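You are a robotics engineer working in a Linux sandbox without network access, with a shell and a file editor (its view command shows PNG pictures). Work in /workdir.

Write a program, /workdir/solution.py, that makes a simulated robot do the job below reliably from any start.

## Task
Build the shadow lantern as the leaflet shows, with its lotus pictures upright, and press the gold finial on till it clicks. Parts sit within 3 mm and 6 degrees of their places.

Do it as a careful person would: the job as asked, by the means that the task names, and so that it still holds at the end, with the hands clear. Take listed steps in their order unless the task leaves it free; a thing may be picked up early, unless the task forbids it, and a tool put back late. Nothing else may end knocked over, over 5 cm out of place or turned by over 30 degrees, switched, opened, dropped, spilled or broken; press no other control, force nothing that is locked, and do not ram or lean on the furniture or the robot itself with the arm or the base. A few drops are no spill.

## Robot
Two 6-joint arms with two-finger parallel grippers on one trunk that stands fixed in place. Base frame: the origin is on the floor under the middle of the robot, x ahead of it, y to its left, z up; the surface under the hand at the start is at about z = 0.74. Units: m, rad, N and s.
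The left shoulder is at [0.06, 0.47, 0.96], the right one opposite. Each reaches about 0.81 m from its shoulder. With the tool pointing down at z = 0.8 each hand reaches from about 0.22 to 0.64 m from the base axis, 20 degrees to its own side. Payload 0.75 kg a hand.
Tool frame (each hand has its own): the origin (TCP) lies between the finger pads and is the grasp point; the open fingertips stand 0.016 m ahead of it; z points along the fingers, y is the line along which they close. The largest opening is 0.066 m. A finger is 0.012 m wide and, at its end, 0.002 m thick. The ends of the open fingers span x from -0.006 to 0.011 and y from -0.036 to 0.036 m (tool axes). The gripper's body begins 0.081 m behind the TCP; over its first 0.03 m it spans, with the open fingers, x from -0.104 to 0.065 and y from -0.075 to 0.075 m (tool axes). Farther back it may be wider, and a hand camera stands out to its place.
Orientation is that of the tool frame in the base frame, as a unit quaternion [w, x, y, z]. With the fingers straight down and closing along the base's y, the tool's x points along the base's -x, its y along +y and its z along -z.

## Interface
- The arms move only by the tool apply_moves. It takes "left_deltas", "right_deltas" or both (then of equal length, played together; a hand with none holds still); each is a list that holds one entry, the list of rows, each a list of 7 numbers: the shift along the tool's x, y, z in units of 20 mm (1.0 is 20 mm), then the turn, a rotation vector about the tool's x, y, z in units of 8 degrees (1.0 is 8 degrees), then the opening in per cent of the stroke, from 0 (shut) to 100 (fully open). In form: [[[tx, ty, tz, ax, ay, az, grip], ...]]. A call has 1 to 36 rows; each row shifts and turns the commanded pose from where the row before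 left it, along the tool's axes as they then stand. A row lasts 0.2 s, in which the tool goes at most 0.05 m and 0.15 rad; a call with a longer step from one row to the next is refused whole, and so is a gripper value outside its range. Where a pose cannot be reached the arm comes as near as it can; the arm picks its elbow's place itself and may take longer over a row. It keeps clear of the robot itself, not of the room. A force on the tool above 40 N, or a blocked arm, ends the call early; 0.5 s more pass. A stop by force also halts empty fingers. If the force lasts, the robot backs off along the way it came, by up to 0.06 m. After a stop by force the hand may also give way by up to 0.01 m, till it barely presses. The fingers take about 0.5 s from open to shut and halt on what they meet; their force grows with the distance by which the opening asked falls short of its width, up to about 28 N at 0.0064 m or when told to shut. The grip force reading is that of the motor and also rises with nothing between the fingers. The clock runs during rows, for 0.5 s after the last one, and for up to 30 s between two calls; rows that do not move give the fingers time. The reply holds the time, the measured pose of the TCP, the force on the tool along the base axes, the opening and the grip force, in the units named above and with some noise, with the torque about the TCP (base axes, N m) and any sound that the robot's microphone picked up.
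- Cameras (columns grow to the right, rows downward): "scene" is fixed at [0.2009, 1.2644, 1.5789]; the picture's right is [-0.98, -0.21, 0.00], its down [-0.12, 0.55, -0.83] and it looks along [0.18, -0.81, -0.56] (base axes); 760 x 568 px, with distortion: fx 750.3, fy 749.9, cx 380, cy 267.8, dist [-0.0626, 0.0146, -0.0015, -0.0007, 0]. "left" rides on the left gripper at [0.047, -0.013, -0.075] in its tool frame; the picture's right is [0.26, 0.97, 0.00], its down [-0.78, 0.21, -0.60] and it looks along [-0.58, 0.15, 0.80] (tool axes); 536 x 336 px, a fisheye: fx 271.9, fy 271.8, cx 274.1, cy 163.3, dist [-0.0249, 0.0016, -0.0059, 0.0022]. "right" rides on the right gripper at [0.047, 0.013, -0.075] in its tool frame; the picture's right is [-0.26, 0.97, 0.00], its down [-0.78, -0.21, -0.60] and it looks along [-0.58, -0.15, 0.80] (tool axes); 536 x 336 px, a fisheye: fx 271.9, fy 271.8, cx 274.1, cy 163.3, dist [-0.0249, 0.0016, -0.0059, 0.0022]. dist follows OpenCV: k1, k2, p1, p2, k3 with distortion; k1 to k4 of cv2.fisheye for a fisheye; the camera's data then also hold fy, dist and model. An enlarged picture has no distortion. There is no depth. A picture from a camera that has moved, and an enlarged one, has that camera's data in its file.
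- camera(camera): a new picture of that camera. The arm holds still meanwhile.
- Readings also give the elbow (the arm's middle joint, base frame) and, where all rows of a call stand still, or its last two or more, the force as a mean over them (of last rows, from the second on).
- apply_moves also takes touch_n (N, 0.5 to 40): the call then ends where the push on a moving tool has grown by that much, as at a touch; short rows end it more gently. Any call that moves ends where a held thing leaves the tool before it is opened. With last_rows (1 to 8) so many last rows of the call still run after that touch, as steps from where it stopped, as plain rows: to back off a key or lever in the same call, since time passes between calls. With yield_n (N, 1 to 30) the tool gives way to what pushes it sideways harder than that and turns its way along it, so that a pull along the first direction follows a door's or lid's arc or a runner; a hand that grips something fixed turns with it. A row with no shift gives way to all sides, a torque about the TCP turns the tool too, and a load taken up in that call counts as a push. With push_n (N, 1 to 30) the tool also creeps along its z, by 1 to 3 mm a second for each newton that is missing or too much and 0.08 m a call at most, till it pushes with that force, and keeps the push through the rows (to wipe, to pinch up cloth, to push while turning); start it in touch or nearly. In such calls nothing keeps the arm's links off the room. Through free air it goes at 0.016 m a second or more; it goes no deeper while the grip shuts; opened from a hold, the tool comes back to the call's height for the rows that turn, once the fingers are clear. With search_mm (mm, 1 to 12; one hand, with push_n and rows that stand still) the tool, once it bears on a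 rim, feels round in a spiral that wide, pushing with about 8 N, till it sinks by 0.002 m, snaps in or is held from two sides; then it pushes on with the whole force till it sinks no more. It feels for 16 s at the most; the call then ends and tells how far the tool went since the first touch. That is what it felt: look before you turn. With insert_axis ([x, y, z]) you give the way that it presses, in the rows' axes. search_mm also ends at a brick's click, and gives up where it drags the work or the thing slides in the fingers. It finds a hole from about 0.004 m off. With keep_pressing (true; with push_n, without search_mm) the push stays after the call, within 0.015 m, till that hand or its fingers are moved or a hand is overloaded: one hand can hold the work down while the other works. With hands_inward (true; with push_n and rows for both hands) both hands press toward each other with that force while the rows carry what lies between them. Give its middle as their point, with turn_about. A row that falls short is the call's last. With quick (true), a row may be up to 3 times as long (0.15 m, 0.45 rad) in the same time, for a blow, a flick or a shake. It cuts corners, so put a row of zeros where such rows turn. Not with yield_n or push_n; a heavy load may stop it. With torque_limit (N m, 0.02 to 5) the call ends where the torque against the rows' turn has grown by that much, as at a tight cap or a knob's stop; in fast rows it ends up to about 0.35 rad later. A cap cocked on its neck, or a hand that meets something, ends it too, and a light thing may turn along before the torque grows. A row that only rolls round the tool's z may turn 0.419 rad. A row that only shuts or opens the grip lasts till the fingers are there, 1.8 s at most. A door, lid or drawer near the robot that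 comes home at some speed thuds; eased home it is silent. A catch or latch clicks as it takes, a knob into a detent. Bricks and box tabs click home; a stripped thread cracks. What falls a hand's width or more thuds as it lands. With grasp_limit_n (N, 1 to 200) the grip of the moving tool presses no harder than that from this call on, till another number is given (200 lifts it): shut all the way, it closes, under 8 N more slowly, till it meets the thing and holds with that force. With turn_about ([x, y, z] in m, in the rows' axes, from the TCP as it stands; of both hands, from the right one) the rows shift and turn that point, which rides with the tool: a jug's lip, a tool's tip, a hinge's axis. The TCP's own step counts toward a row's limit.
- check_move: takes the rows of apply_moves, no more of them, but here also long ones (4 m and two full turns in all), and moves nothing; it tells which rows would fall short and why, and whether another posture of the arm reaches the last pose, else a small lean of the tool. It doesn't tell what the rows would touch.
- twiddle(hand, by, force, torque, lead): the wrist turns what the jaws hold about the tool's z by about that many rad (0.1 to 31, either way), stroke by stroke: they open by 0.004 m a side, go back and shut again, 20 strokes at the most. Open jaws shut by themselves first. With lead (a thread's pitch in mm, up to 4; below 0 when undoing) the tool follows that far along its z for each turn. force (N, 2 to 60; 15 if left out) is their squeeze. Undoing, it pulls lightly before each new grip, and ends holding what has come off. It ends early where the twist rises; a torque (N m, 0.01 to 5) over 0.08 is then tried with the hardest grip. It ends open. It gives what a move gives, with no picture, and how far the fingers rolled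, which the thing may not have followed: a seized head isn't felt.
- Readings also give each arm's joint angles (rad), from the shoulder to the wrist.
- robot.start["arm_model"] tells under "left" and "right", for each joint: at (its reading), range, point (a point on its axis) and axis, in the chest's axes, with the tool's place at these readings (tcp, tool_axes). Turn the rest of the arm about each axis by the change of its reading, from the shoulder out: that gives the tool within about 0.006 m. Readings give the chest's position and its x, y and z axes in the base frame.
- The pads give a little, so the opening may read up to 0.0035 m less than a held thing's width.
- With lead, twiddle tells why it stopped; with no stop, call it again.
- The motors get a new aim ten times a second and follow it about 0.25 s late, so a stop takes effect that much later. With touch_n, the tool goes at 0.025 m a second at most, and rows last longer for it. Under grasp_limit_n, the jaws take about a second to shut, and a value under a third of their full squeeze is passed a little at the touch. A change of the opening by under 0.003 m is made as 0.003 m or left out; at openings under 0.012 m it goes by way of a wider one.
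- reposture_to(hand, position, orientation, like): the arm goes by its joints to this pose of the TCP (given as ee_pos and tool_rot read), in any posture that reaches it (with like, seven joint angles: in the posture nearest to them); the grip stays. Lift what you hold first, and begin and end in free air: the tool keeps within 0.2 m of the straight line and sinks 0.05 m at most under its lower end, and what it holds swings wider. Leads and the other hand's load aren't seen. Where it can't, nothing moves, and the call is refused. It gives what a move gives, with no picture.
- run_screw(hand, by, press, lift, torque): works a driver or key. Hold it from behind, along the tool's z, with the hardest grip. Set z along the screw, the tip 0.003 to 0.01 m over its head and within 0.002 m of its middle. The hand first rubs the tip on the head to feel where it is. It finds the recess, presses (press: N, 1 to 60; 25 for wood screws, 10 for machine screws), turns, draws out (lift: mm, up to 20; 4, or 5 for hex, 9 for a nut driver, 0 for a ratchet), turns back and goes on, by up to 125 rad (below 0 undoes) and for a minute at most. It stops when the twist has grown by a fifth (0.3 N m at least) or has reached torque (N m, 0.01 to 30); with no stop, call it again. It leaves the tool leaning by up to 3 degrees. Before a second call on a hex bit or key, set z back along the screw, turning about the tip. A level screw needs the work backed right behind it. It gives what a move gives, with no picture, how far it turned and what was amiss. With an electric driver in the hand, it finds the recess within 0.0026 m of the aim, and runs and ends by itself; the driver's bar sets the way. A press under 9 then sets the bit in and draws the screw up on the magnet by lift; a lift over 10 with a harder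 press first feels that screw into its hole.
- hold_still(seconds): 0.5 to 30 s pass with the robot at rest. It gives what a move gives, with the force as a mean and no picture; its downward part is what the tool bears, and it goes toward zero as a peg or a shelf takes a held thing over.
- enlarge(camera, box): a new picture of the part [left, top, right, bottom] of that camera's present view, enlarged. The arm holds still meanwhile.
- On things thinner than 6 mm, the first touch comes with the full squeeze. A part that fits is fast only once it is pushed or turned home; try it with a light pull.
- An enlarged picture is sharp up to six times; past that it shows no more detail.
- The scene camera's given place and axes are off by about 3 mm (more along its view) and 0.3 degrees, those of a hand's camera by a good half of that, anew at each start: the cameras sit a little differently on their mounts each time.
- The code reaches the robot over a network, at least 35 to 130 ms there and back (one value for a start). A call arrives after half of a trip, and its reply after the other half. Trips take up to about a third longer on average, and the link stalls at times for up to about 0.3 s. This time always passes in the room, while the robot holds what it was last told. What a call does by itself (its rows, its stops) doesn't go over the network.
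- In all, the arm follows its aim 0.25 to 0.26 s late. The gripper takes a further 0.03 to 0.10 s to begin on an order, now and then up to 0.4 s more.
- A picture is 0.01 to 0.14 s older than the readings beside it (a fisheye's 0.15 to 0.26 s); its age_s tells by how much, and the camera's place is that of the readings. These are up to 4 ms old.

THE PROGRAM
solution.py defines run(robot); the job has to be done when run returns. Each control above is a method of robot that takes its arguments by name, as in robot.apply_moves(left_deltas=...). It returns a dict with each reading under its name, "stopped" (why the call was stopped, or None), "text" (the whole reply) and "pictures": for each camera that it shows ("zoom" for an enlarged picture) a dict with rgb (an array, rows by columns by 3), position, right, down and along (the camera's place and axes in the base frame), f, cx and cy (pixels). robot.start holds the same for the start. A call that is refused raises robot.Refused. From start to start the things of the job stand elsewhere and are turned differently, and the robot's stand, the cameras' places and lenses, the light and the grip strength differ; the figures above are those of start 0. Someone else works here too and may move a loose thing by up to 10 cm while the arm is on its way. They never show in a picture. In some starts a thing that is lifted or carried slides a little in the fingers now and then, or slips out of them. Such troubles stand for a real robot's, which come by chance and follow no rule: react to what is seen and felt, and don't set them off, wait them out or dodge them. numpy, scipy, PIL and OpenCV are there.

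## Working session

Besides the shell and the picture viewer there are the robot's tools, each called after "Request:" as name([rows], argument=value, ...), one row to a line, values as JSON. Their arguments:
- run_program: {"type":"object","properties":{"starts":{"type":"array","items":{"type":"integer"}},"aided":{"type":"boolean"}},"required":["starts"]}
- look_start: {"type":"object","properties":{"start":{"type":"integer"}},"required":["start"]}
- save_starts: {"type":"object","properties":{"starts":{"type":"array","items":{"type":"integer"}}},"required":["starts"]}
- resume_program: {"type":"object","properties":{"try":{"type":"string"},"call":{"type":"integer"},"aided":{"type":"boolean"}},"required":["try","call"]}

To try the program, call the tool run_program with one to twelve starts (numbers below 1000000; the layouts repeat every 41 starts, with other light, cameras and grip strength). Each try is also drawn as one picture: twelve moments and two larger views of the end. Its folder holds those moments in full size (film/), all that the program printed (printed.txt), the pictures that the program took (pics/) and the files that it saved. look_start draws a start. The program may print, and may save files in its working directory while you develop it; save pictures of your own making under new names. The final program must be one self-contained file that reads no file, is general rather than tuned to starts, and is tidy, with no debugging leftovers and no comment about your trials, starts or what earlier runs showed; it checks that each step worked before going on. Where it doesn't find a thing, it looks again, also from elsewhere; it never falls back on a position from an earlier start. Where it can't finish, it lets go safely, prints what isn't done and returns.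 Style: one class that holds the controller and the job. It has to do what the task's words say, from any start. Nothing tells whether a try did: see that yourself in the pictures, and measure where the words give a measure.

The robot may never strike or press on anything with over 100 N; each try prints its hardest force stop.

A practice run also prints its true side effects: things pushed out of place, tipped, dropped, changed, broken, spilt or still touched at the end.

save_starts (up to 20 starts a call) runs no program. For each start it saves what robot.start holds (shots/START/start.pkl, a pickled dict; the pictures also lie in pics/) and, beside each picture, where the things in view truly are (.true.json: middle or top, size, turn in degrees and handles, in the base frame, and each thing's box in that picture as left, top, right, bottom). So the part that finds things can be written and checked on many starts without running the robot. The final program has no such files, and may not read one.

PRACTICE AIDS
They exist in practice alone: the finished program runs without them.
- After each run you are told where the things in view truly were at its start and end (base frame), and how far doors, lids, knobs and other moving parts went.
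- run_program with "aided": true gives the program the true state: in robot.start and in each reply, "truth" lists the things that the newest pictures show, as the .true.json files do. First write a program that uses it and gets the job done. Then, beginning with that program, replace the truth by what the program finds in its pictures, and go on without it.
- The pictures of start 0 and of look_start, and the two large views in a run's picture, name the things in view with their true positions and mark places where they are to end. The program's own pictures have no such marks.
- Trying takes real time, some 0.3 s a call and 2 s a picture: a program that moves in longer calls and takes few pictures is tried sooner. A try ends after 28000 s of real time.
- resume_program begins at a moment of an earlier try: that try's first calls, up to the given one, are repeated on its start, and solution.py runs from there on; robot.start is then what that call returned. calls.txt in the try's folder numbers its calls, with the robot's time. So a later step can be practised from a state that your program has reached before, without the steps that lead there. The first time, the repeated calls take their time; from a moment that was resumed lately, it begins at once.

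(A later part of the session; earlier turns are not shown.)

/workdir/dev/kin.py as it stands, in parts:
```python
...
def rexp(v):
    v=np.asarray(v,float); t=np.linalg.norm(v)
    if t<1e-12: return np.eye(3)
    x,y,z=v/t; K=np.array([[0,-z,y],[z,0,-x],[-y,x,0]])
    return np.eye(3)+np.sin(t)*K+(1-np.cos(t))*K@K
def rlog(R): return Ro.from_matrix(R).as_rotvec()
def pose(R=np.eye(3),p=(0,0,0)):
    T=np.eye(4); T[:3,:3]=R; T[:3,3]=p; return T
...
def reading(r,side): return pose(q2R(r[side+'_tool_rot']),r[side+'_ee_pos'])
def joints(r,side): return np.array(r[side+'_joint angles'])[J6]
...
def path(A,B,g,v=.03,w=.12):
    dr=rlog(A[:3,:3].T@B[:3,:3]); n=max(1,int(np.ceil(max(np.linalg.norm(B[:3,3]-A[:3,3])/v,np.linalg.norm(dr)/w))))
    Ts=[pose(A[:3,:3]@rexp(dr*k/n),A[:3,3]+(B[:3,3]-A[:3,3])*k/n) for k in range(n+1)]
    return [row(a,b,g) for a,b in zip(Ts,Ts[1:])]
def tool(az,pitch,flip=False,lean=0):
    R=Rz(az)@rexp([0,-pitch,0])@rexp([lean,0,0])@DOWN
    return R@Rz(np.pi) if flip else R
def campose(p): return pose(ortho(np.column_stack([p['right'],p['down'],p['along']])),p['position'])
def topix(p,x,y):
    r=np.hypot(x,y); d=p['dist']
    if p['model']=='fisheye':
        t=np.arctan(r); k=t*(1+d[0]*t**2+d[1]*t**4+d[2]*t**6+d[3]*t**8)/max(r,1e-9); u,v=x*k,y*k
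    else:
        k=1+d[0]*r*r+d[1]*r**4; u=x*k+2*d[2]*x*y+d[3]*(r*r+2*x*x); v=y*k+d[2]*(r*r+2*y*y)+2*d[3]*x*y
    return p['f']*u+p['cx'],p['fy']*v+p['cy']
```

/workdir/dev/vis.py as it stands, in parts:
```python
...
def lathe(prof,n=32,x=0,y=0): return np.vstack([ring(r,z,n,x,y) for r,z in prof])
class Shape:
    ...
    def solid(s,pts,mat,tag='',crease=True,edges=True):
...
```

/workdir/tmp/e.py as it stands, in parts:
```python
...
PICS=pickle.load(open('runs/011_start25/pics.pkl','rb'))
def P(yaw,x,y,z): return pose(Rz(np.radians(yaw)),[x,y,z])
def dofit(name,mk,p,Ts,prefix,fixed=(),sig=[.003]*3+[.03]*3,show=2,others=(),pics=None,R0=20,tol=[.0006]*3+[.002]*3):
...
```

View /workdir/tmp/m.png

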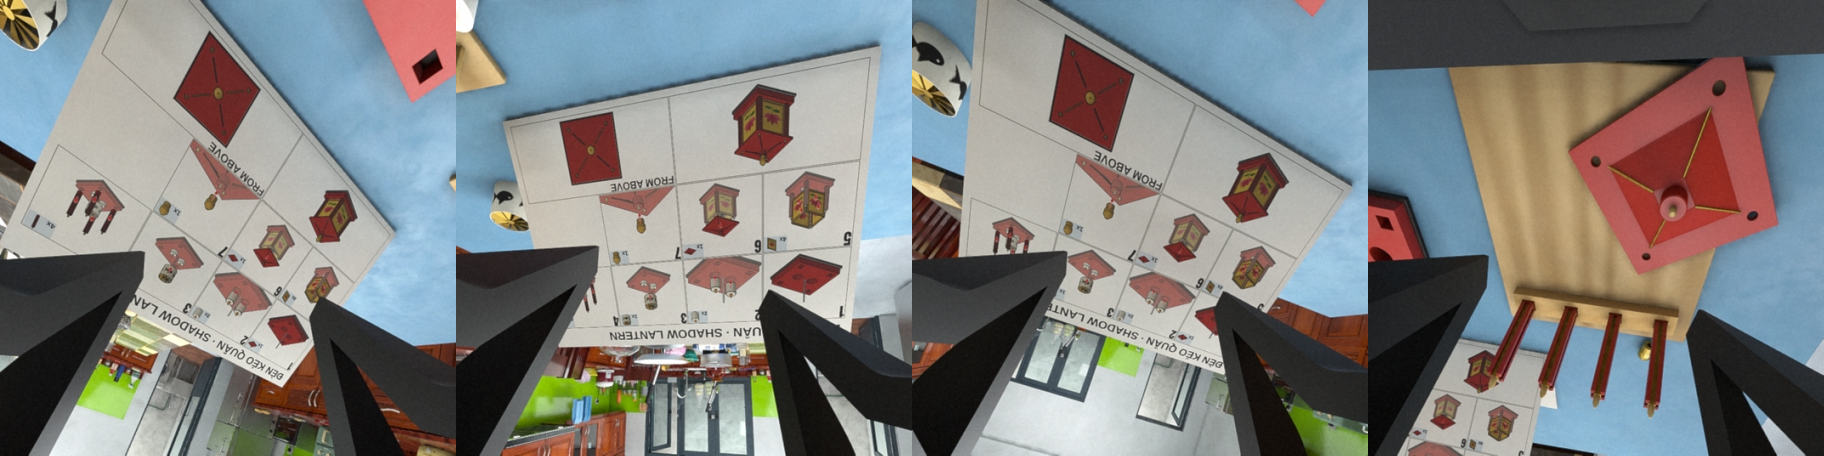

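View /workdir/tmp/m2.png

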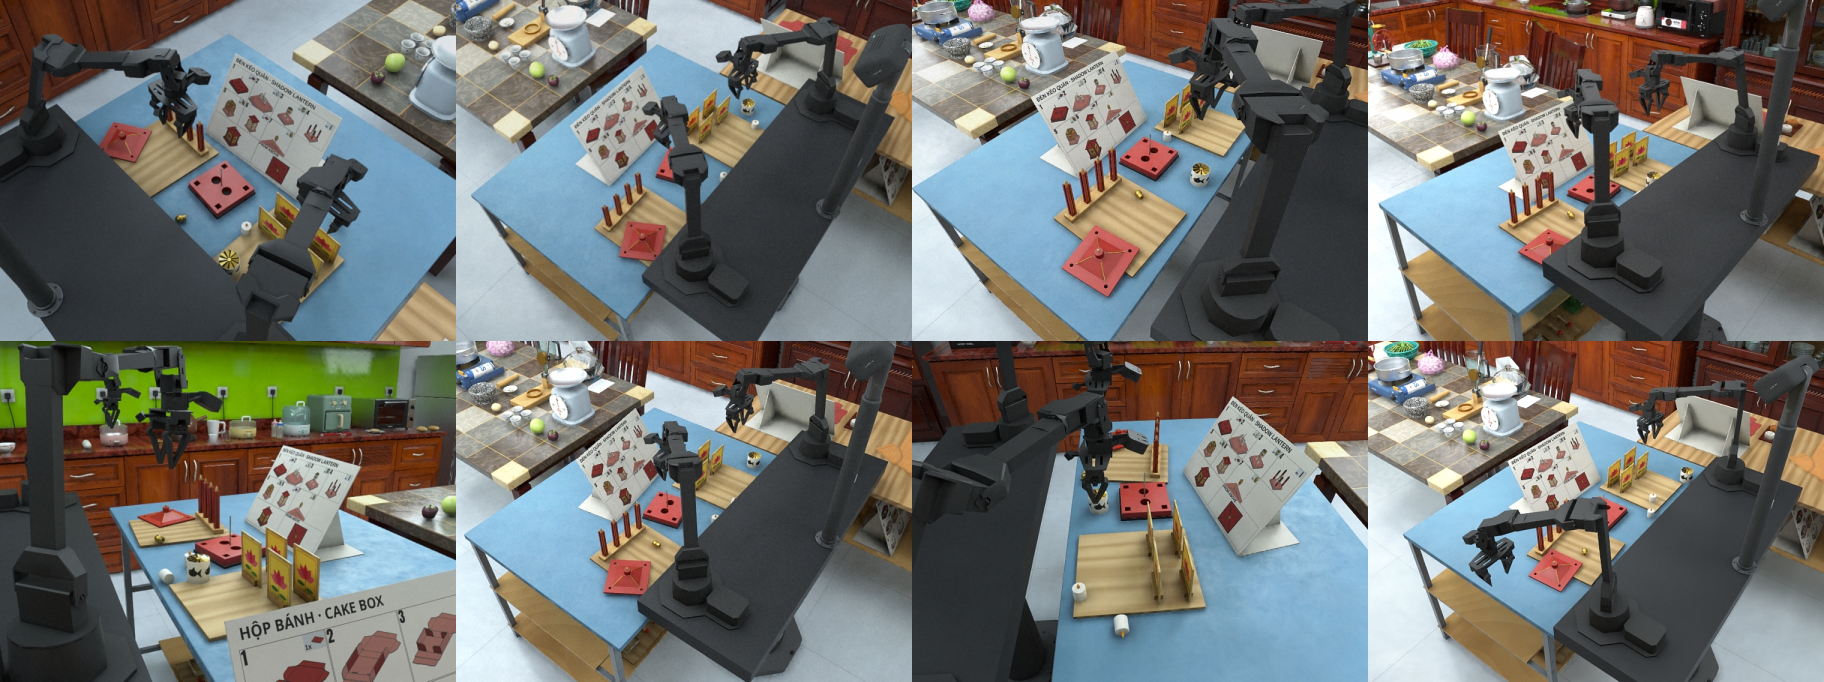

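```bash
cd /workdir; cat > tmp/g.py <<'E'
import sys; sys.path.insert(0,'dev'); sys.path.insert(0,'tmp')
from e import *
out=[]
def leaf(p):
    w,d,h=p; return Shape().solid(np.array([[a*w/2,y+t,z] for a in(-1,1) for y,z in((-d/2,0),(d/2,h)) for t in(0,.003)]),WHITE)
ims,B=dofit('leaf',leaf,[420,150,265],[P(-95,.648,.123,.74)@pose(p=[0,-.02,0])],('leaf','board','pan0','pan1','pan2','tea','fin'),sig=[.01,.01,1e-5,1e-4,1e-4,.02],R0=40); out+=ims[:2]
def plat(p): return Shape().solid(box(.4,2*p[2],p[1]-p[3],p[1],p[0]-.2),DARK)
pl=[z for z in PICS if z['name'] in('board0','board1','roof0','roof1','roof2','roof3','tea0','tea1','pan0','pan1','pan2','pan3')]
ims,B=dofit('plat',plat,[165,833,600,30],[np.eye(4)],('',),sig=[1e-6]*6,pics=pl,R0=30,fixed=(2,3)); out+=ims[:2]
P15=pickle.load(open('runs/015_start25/pics.pkl','rb')); P14=pickle.load(open('runs/014_start25/pics.pkl','rb'))
def post2(p):
    w,a,zt,c,core,zc,r,zp,rt,top,fw,fh,gz=p; s=Shape().solid(np.r_[box(fw,fw,0,0),box(w,w,fh,gz)],RED)
    for i in(-1,1):
        for j in(-1,1):
            x,y=i*(w-a)/2,j*(w-a)/2; s.solid(np.r_[box(a,a,gz-.003,zt-c,x,y),box(a-2*c,a-2*c,gz,zt,x,y)],RED)
    return s.solid(box(core,core,gz,zc),ANY,crease=False).solid(lathe([(r,zc),(r,zp),(rt,top)],24),WOOD,crease=False)
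G=pose(tool(np.radians(-4),np.radians(50)),[.443,.399,.85]); rel=inv(G)@P(-94,.443,.399,.75)
pl=[]
for z in P15+P14:
    if z['name'] in('side','side2','foot','front','front2','foot0','foot1','foot2','grip0','grip1','grip2'):
        z=dict(z); z['T']=inv(z['hands']['left']@rel)@z['T']; pl.append(z)
ims,B=dofit('post',post2,[16,5.3,142,1.3,7.7,142,3.6,149,1.1,155,12,3,20],[np.eye(4)],('',),sig=[.003]*3+[.03]*3,pics=pl,R0=30,tol=[.002]*3+[.006]*3,fixed=(9,)); out+=[ims[1],ims[2],ims[4],ims[8]]
cv2.imwrite('tmp/m.png',np.vstack([np.hstack(out[:4]),np.hstack(out[4:8])]))
E
python3 tmp/g.py
```

```text
leaf [418.51 151.69 264.37] 
 sd [0.5  0.63 0.4 ] good 0.47
   [630.96 120.78 740.  ] [-95.55   0.    -0.  ]
plat [164.97 833.82 600.    30.  ] 
 sd [0.62 0.98 0.   0.  ] good 0.18
   [-0. -0. -0.] [ 0. -0.  0.]
post [ 16.09   5.39 140.03   1.43   8.7  139.97   3.69 149.     1.31 155.    13.33   1.73  19.43] 
 sd [0.04 0.02 0.26 0.11 0.41 0.26 0.07 0.47 0.22 0.   0.16 0.12 0.07] good 0.60
   [-0.41  3.72 -2.49] [-0.65  0.57  1.29]
```

View /workdir/tmp/m.png

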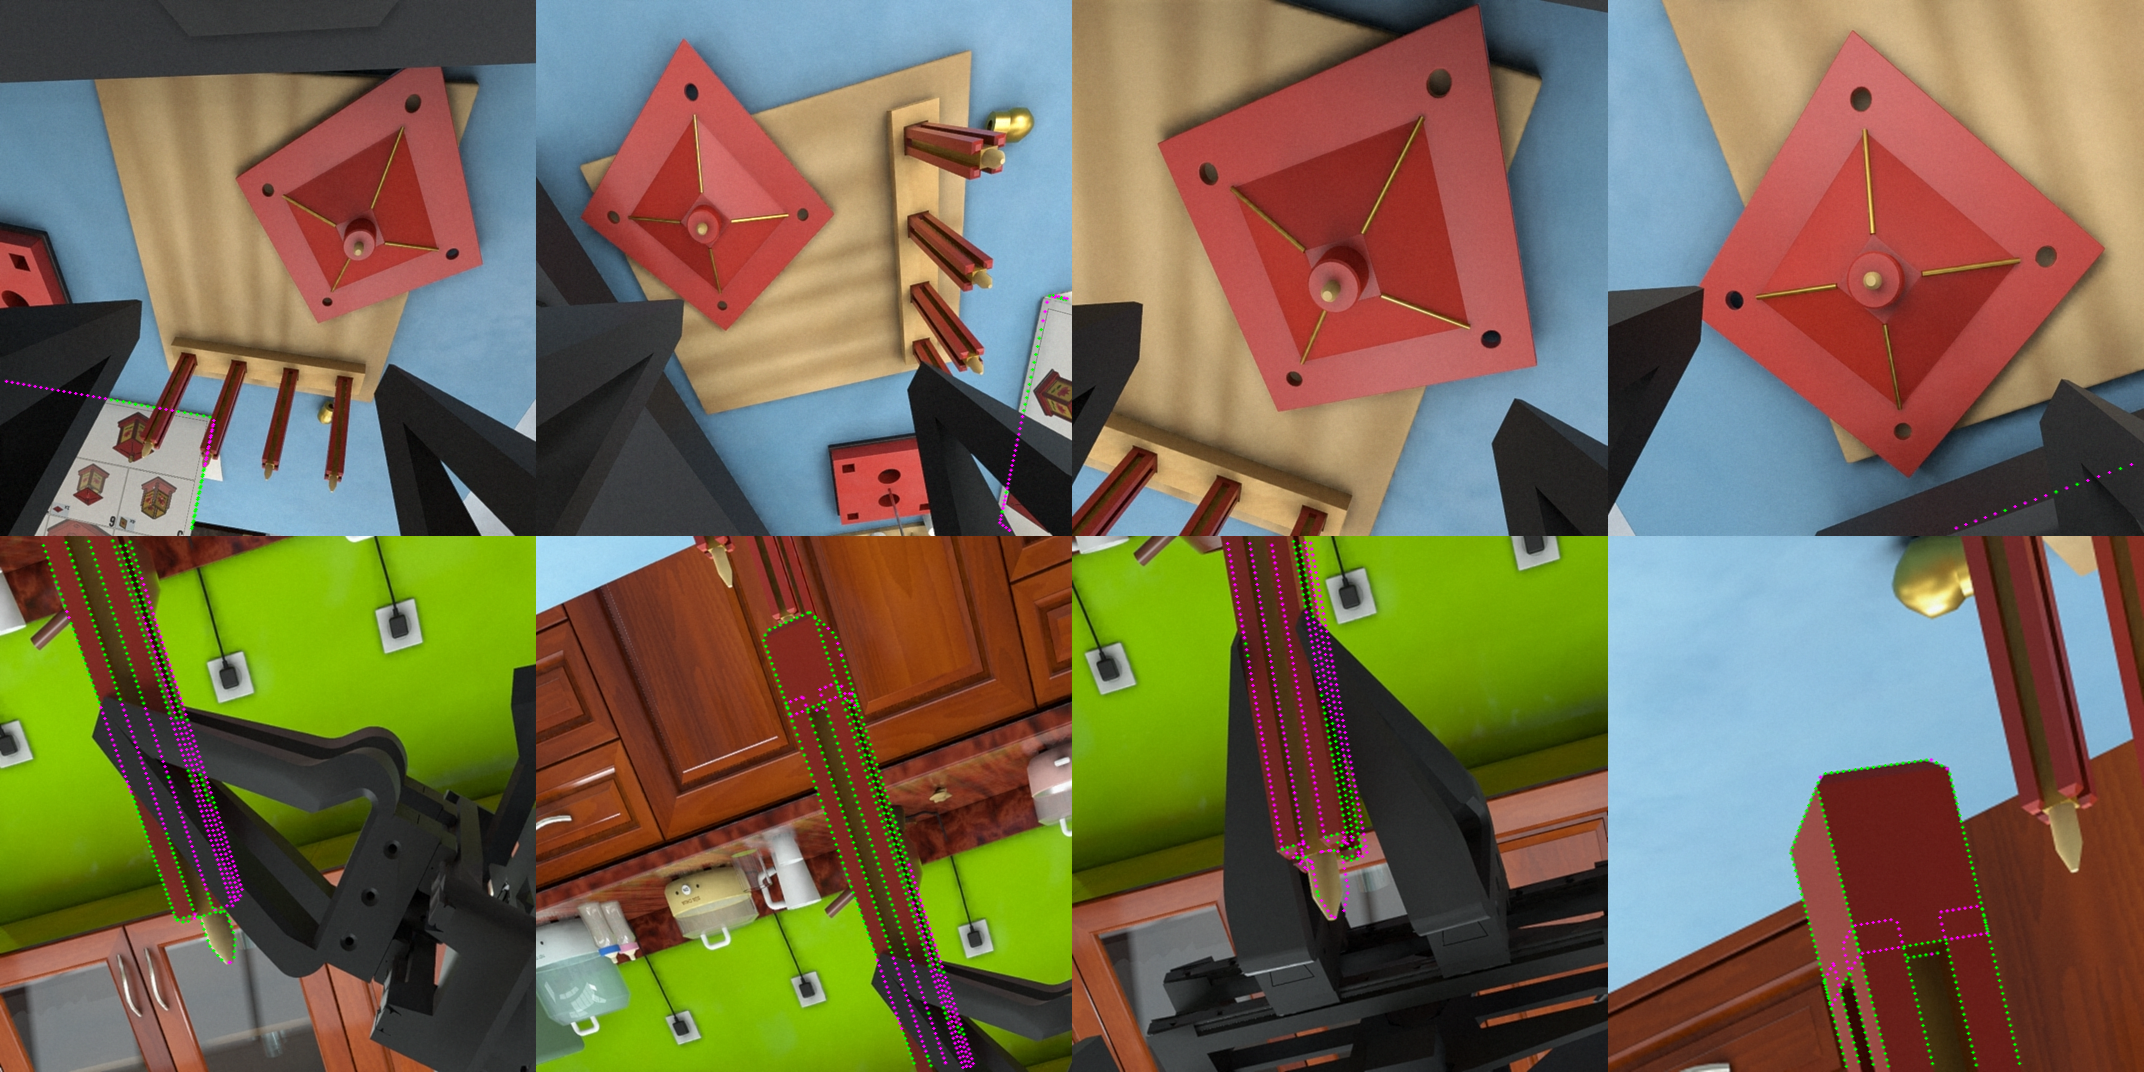

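```bash
cd /workdir
cat > tmp/g.py <<'E'
import sys; sys.path.insert(0,'dev'); sys.path.insert(0,'tmp')
from e import *
Z={z['name']:z for z in PICS}
def plane(z,a,b):
    T=z['T']; r=[T[:3,:3]@[(u-z['cx'])/z['f'],(v-z['cy'])/z['f'],1] for u,v in(a,b)]; n=np.cross(*r); n/=np.linalg.norm(n); return n,n@T[:3,3],T[:3,3]
A=[plane(Z['board0'],(0,82),(535,63)),plane(Z['board1'],(0,178),(240,535))]
print(A)
print(np.linalg.solve([[n[0],n[2]] for n,_,_ in A],[d-n[1]*.45 for n,d,_ in A]))
ims=[]
for n in(1,9,16,26,22,29,5,12):
    p=pickle.load(open(f'shots/{n}/start.pkl','rb'))['pictures']['scene']; T=campose(p); im=p['rgb'][...,::-1].copy()
    for a,b in(((.2,-.62,.833),(.2,.62,.833)),((.2,.62,.833),(-.2,.62,.833)),((.2,-.62,.833),(-.2,-.62,.833))):
        for t in np.linspace(0,1,60):
            c=xf(inv(T),np.array(a)*(1-t)+np.array(b)*t); u,v=topix(p,*(c[:2]/c[2])); cv2.circle(im,(int(u),int(v)),1,(0,255,0),-1)
    ims.append(cv2.resize(im,None,fx=.6,fy=.6))
cv2.imwrite('tmp/m.png',np.vstack([np.hstack(ims[:4]),np.hstack(ims[4:])]))
def spin(ax,a): v=np.zeros(3); v[ax]=a; return pose(rexp(v))
sh=lambda *p:pose(p=p)
L=pickle.load(open('runs/008_start13/log.pkl','rb'))[1]; E=[]
for side,r,cmd,pic in L[1:]:
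    if side=='scene': continue
    s=-1 if side=='left' else 1; q=joints(r,side)
    T=sh(.06,-s*.47,.96)@spin(2,s*q[0])@spin(1,q[1])@sh(.06,0,.3)@spin(1,q[2])@spin(2,s*q[3])@sh(0,0,.3)@spin(1,q[4])@spin(2,s*q[5])@sh(0,0,.2)
    D=inv(T)@reading(r,side); E.append(np.r_[D[:3,3],rlog(D[:3,:3])])
print(np.mean(E,0)*1e3,np.std(E,0)*1e3)
E
python3 tmp/g.py
```

```text
[(array([ 0.99, -0.01,  0.17]), np.float64(0.30977966305083), array([0.13, 0.51, 1.08])), (array([-0.88, -0.  ,  0.47]), np.float64(0.20596903040780398), array([0.36, 0.57, 1.11]))]
[0.19 0.78]
[ 0.15 -0.01 -0.44  0.2  -0.36 -0.02] [0.41 0.42 0.36 1.11 1.16 1.58]
```

View /workdir/tmp/m.png

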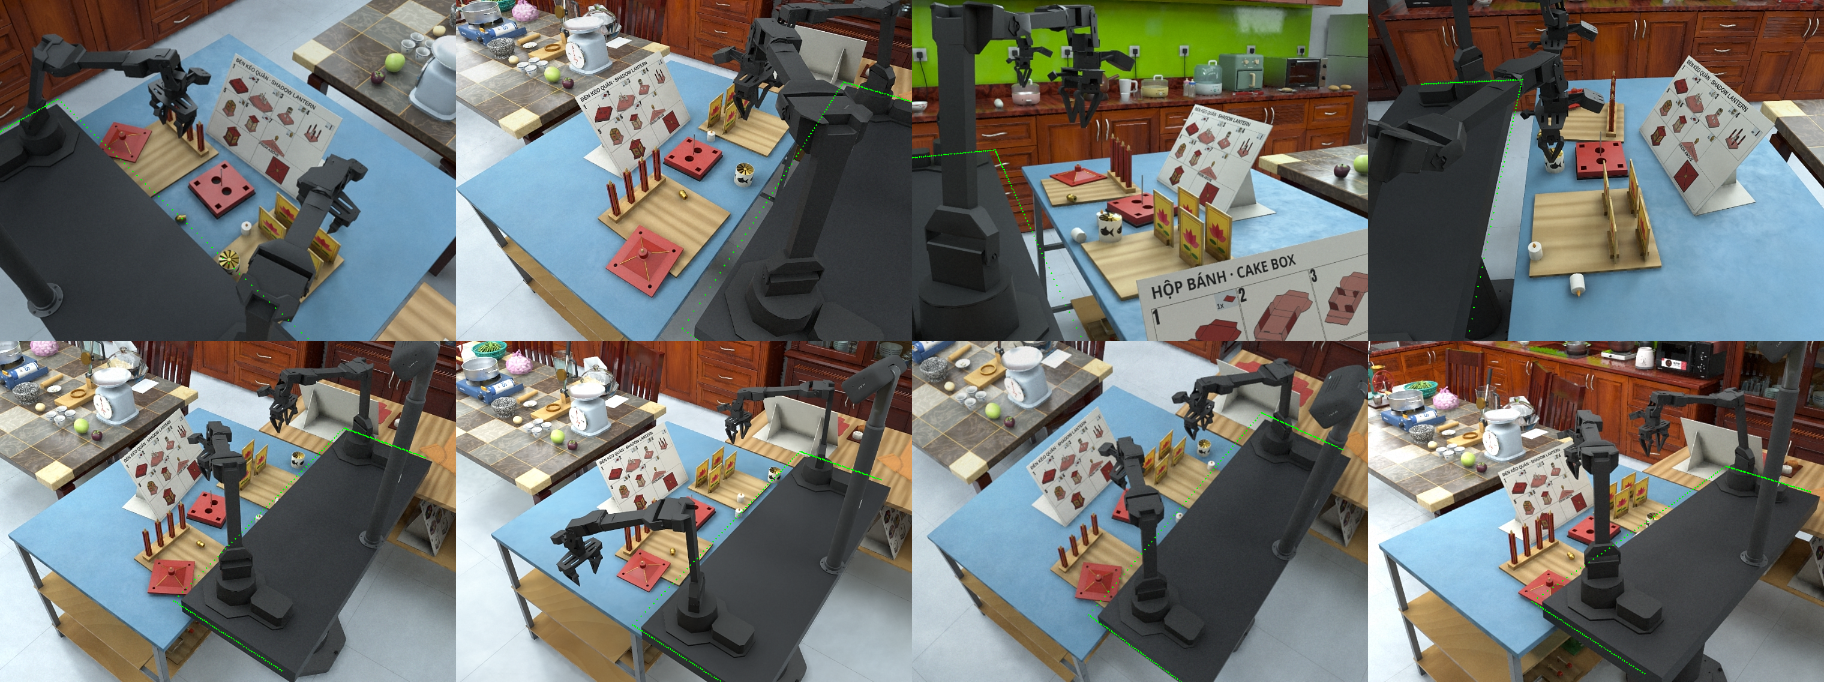

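```bash
cd /workdir; ls -la . dev tmp runs | head -150
```

```text
.:
total 44
drwxr-xr-x  8 agent agent 4096 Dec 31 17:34 .
drwxr-xr-x 22 root  root  4096 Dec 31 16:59 ..
drwxr-xr-x  3 agent agent 4096 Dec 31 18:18 dev
drwxr-xr-x  2 agent agent 4096 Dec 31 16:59 pics
drwxr-xr-x 21 agent agent 4096 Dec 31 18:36 runs
drwxr-xr-x 31 agent agent 4096 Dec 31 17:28 shots
-rw-r--r--  1 agent agent 2121 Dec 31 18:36 solution.py
drwxr-xr-x  3 agent agent 4096 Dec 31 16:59 start0
drwxr-xr-x  2 agent agent 4096 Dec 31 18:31 tmp

dev:
total 40
drwxr-xr-x 3 agent agent 4096 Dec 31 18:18 .
drwxr-xr-x 8 agent agent 4096 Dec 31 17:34 ..
drwxr-xr-x 2 agent agent 4096 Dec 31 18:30 __pycache__
-rw-r--r-- 1 agent agent 1976 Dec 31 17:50 dims.py
-rw-r--r-- 1 agent agent 8870 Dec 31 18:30 h.py
-rw-r--r-- 1 agent agent 2898 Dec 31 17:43 kin.py
-rw-r--r-- 1 agent agent 7908 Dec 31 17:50 vis.py

runs:
total 84
drwxr-xr-x 21 agent agent 4096 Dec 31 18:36 .
drwxr-xr-x  8 agent agent 4096 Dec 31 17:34 ..
drwxr-xr-x  4 agent agent 4096 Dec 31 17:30 003_start1
drwxr-xr-x  4 agent agent 4096 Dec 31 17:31 004_start1
drwxr-xr-x  4 agent agent 4096 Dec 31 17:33 005_start0
drwxr-xr-x  4 agent agent 4096 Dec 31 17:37 006_start0
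drwxr-xr-x  4 agent agent 4096 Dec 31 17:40 007_start0
drwxr-xr-x  4 agent agent 4096 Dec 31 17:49 008_start13
drwxr-xr-x  4 agent agent 4096 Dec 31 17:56 009_start0
drwxr-xr-x  4 agent agent 4096 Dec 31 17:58 010_start25
drwxr-xr-x  4 agent agent 4096 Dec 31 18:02 011_start25
drwxr-xr-x  4 agent agent 4096 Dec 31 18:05 012_start17
drwxr-xr-x  4 agent agent 4096 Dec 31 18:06 012_start25
drwxr-xr-x  4 agent agent 4096 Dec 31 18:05 012_start4
drwxr-xr-x  4 agent agent 4096 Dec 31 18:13 013_start4
drwxr-xr-x  4 agent agent 4096 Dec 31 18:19 014_start25
drwxr-xr-x  4 agent agent 4096 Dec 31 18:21 015_start25
drwxr-xr-x  4 agent agent 4096 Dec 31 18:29 016_start25
drwxr-xr-x  4 agent agent 4096 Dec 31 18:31 017_start25
drwxr-xr-x  4 agent agent 4096 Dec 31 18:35 018_start25
drwxr-xr-x  4 agent agent 4096 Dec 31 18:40 019_start25

tmp:
total 4404
drwxr-xr-x 2 agent agent    4096 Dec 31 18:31 .
drwxr-xr-x 8 agent agent    4096 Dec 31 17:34 ..
-rw-r--r-- 1 agent agent     861 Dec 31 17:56 a.py
-rw-r--r-- 1 agent agent    1231 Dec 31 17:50 b.py
-rw-r--r-- 1 agent agent    1060 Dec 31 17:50 c.py
-rw-r--r-- 1 agent agent  120626 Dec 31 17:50 cal13.pkl
-rw-r--r-- 1 agent agent    1833 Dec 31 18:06 d.py
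-rw-r--r-- 1 agent agent    3794 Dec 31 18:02 e.py
-rw-r--r-- 1 agent agent    1716 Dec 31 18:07 f.py
-rw-r--r-- 1 agent agent    1517 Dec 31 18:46 g.py
-rw-r--r-- 1 agent agent 2174380 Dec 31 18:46 m.png
-rw-r--r-- 1 agent agent 2089191 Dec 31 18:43 m2.png
-rw-r--r-- 1 agent agent     596 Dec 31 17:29 mont.py
-rw-r--r-- 1 agent agent   74061 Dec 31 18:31 truths.pkl
```

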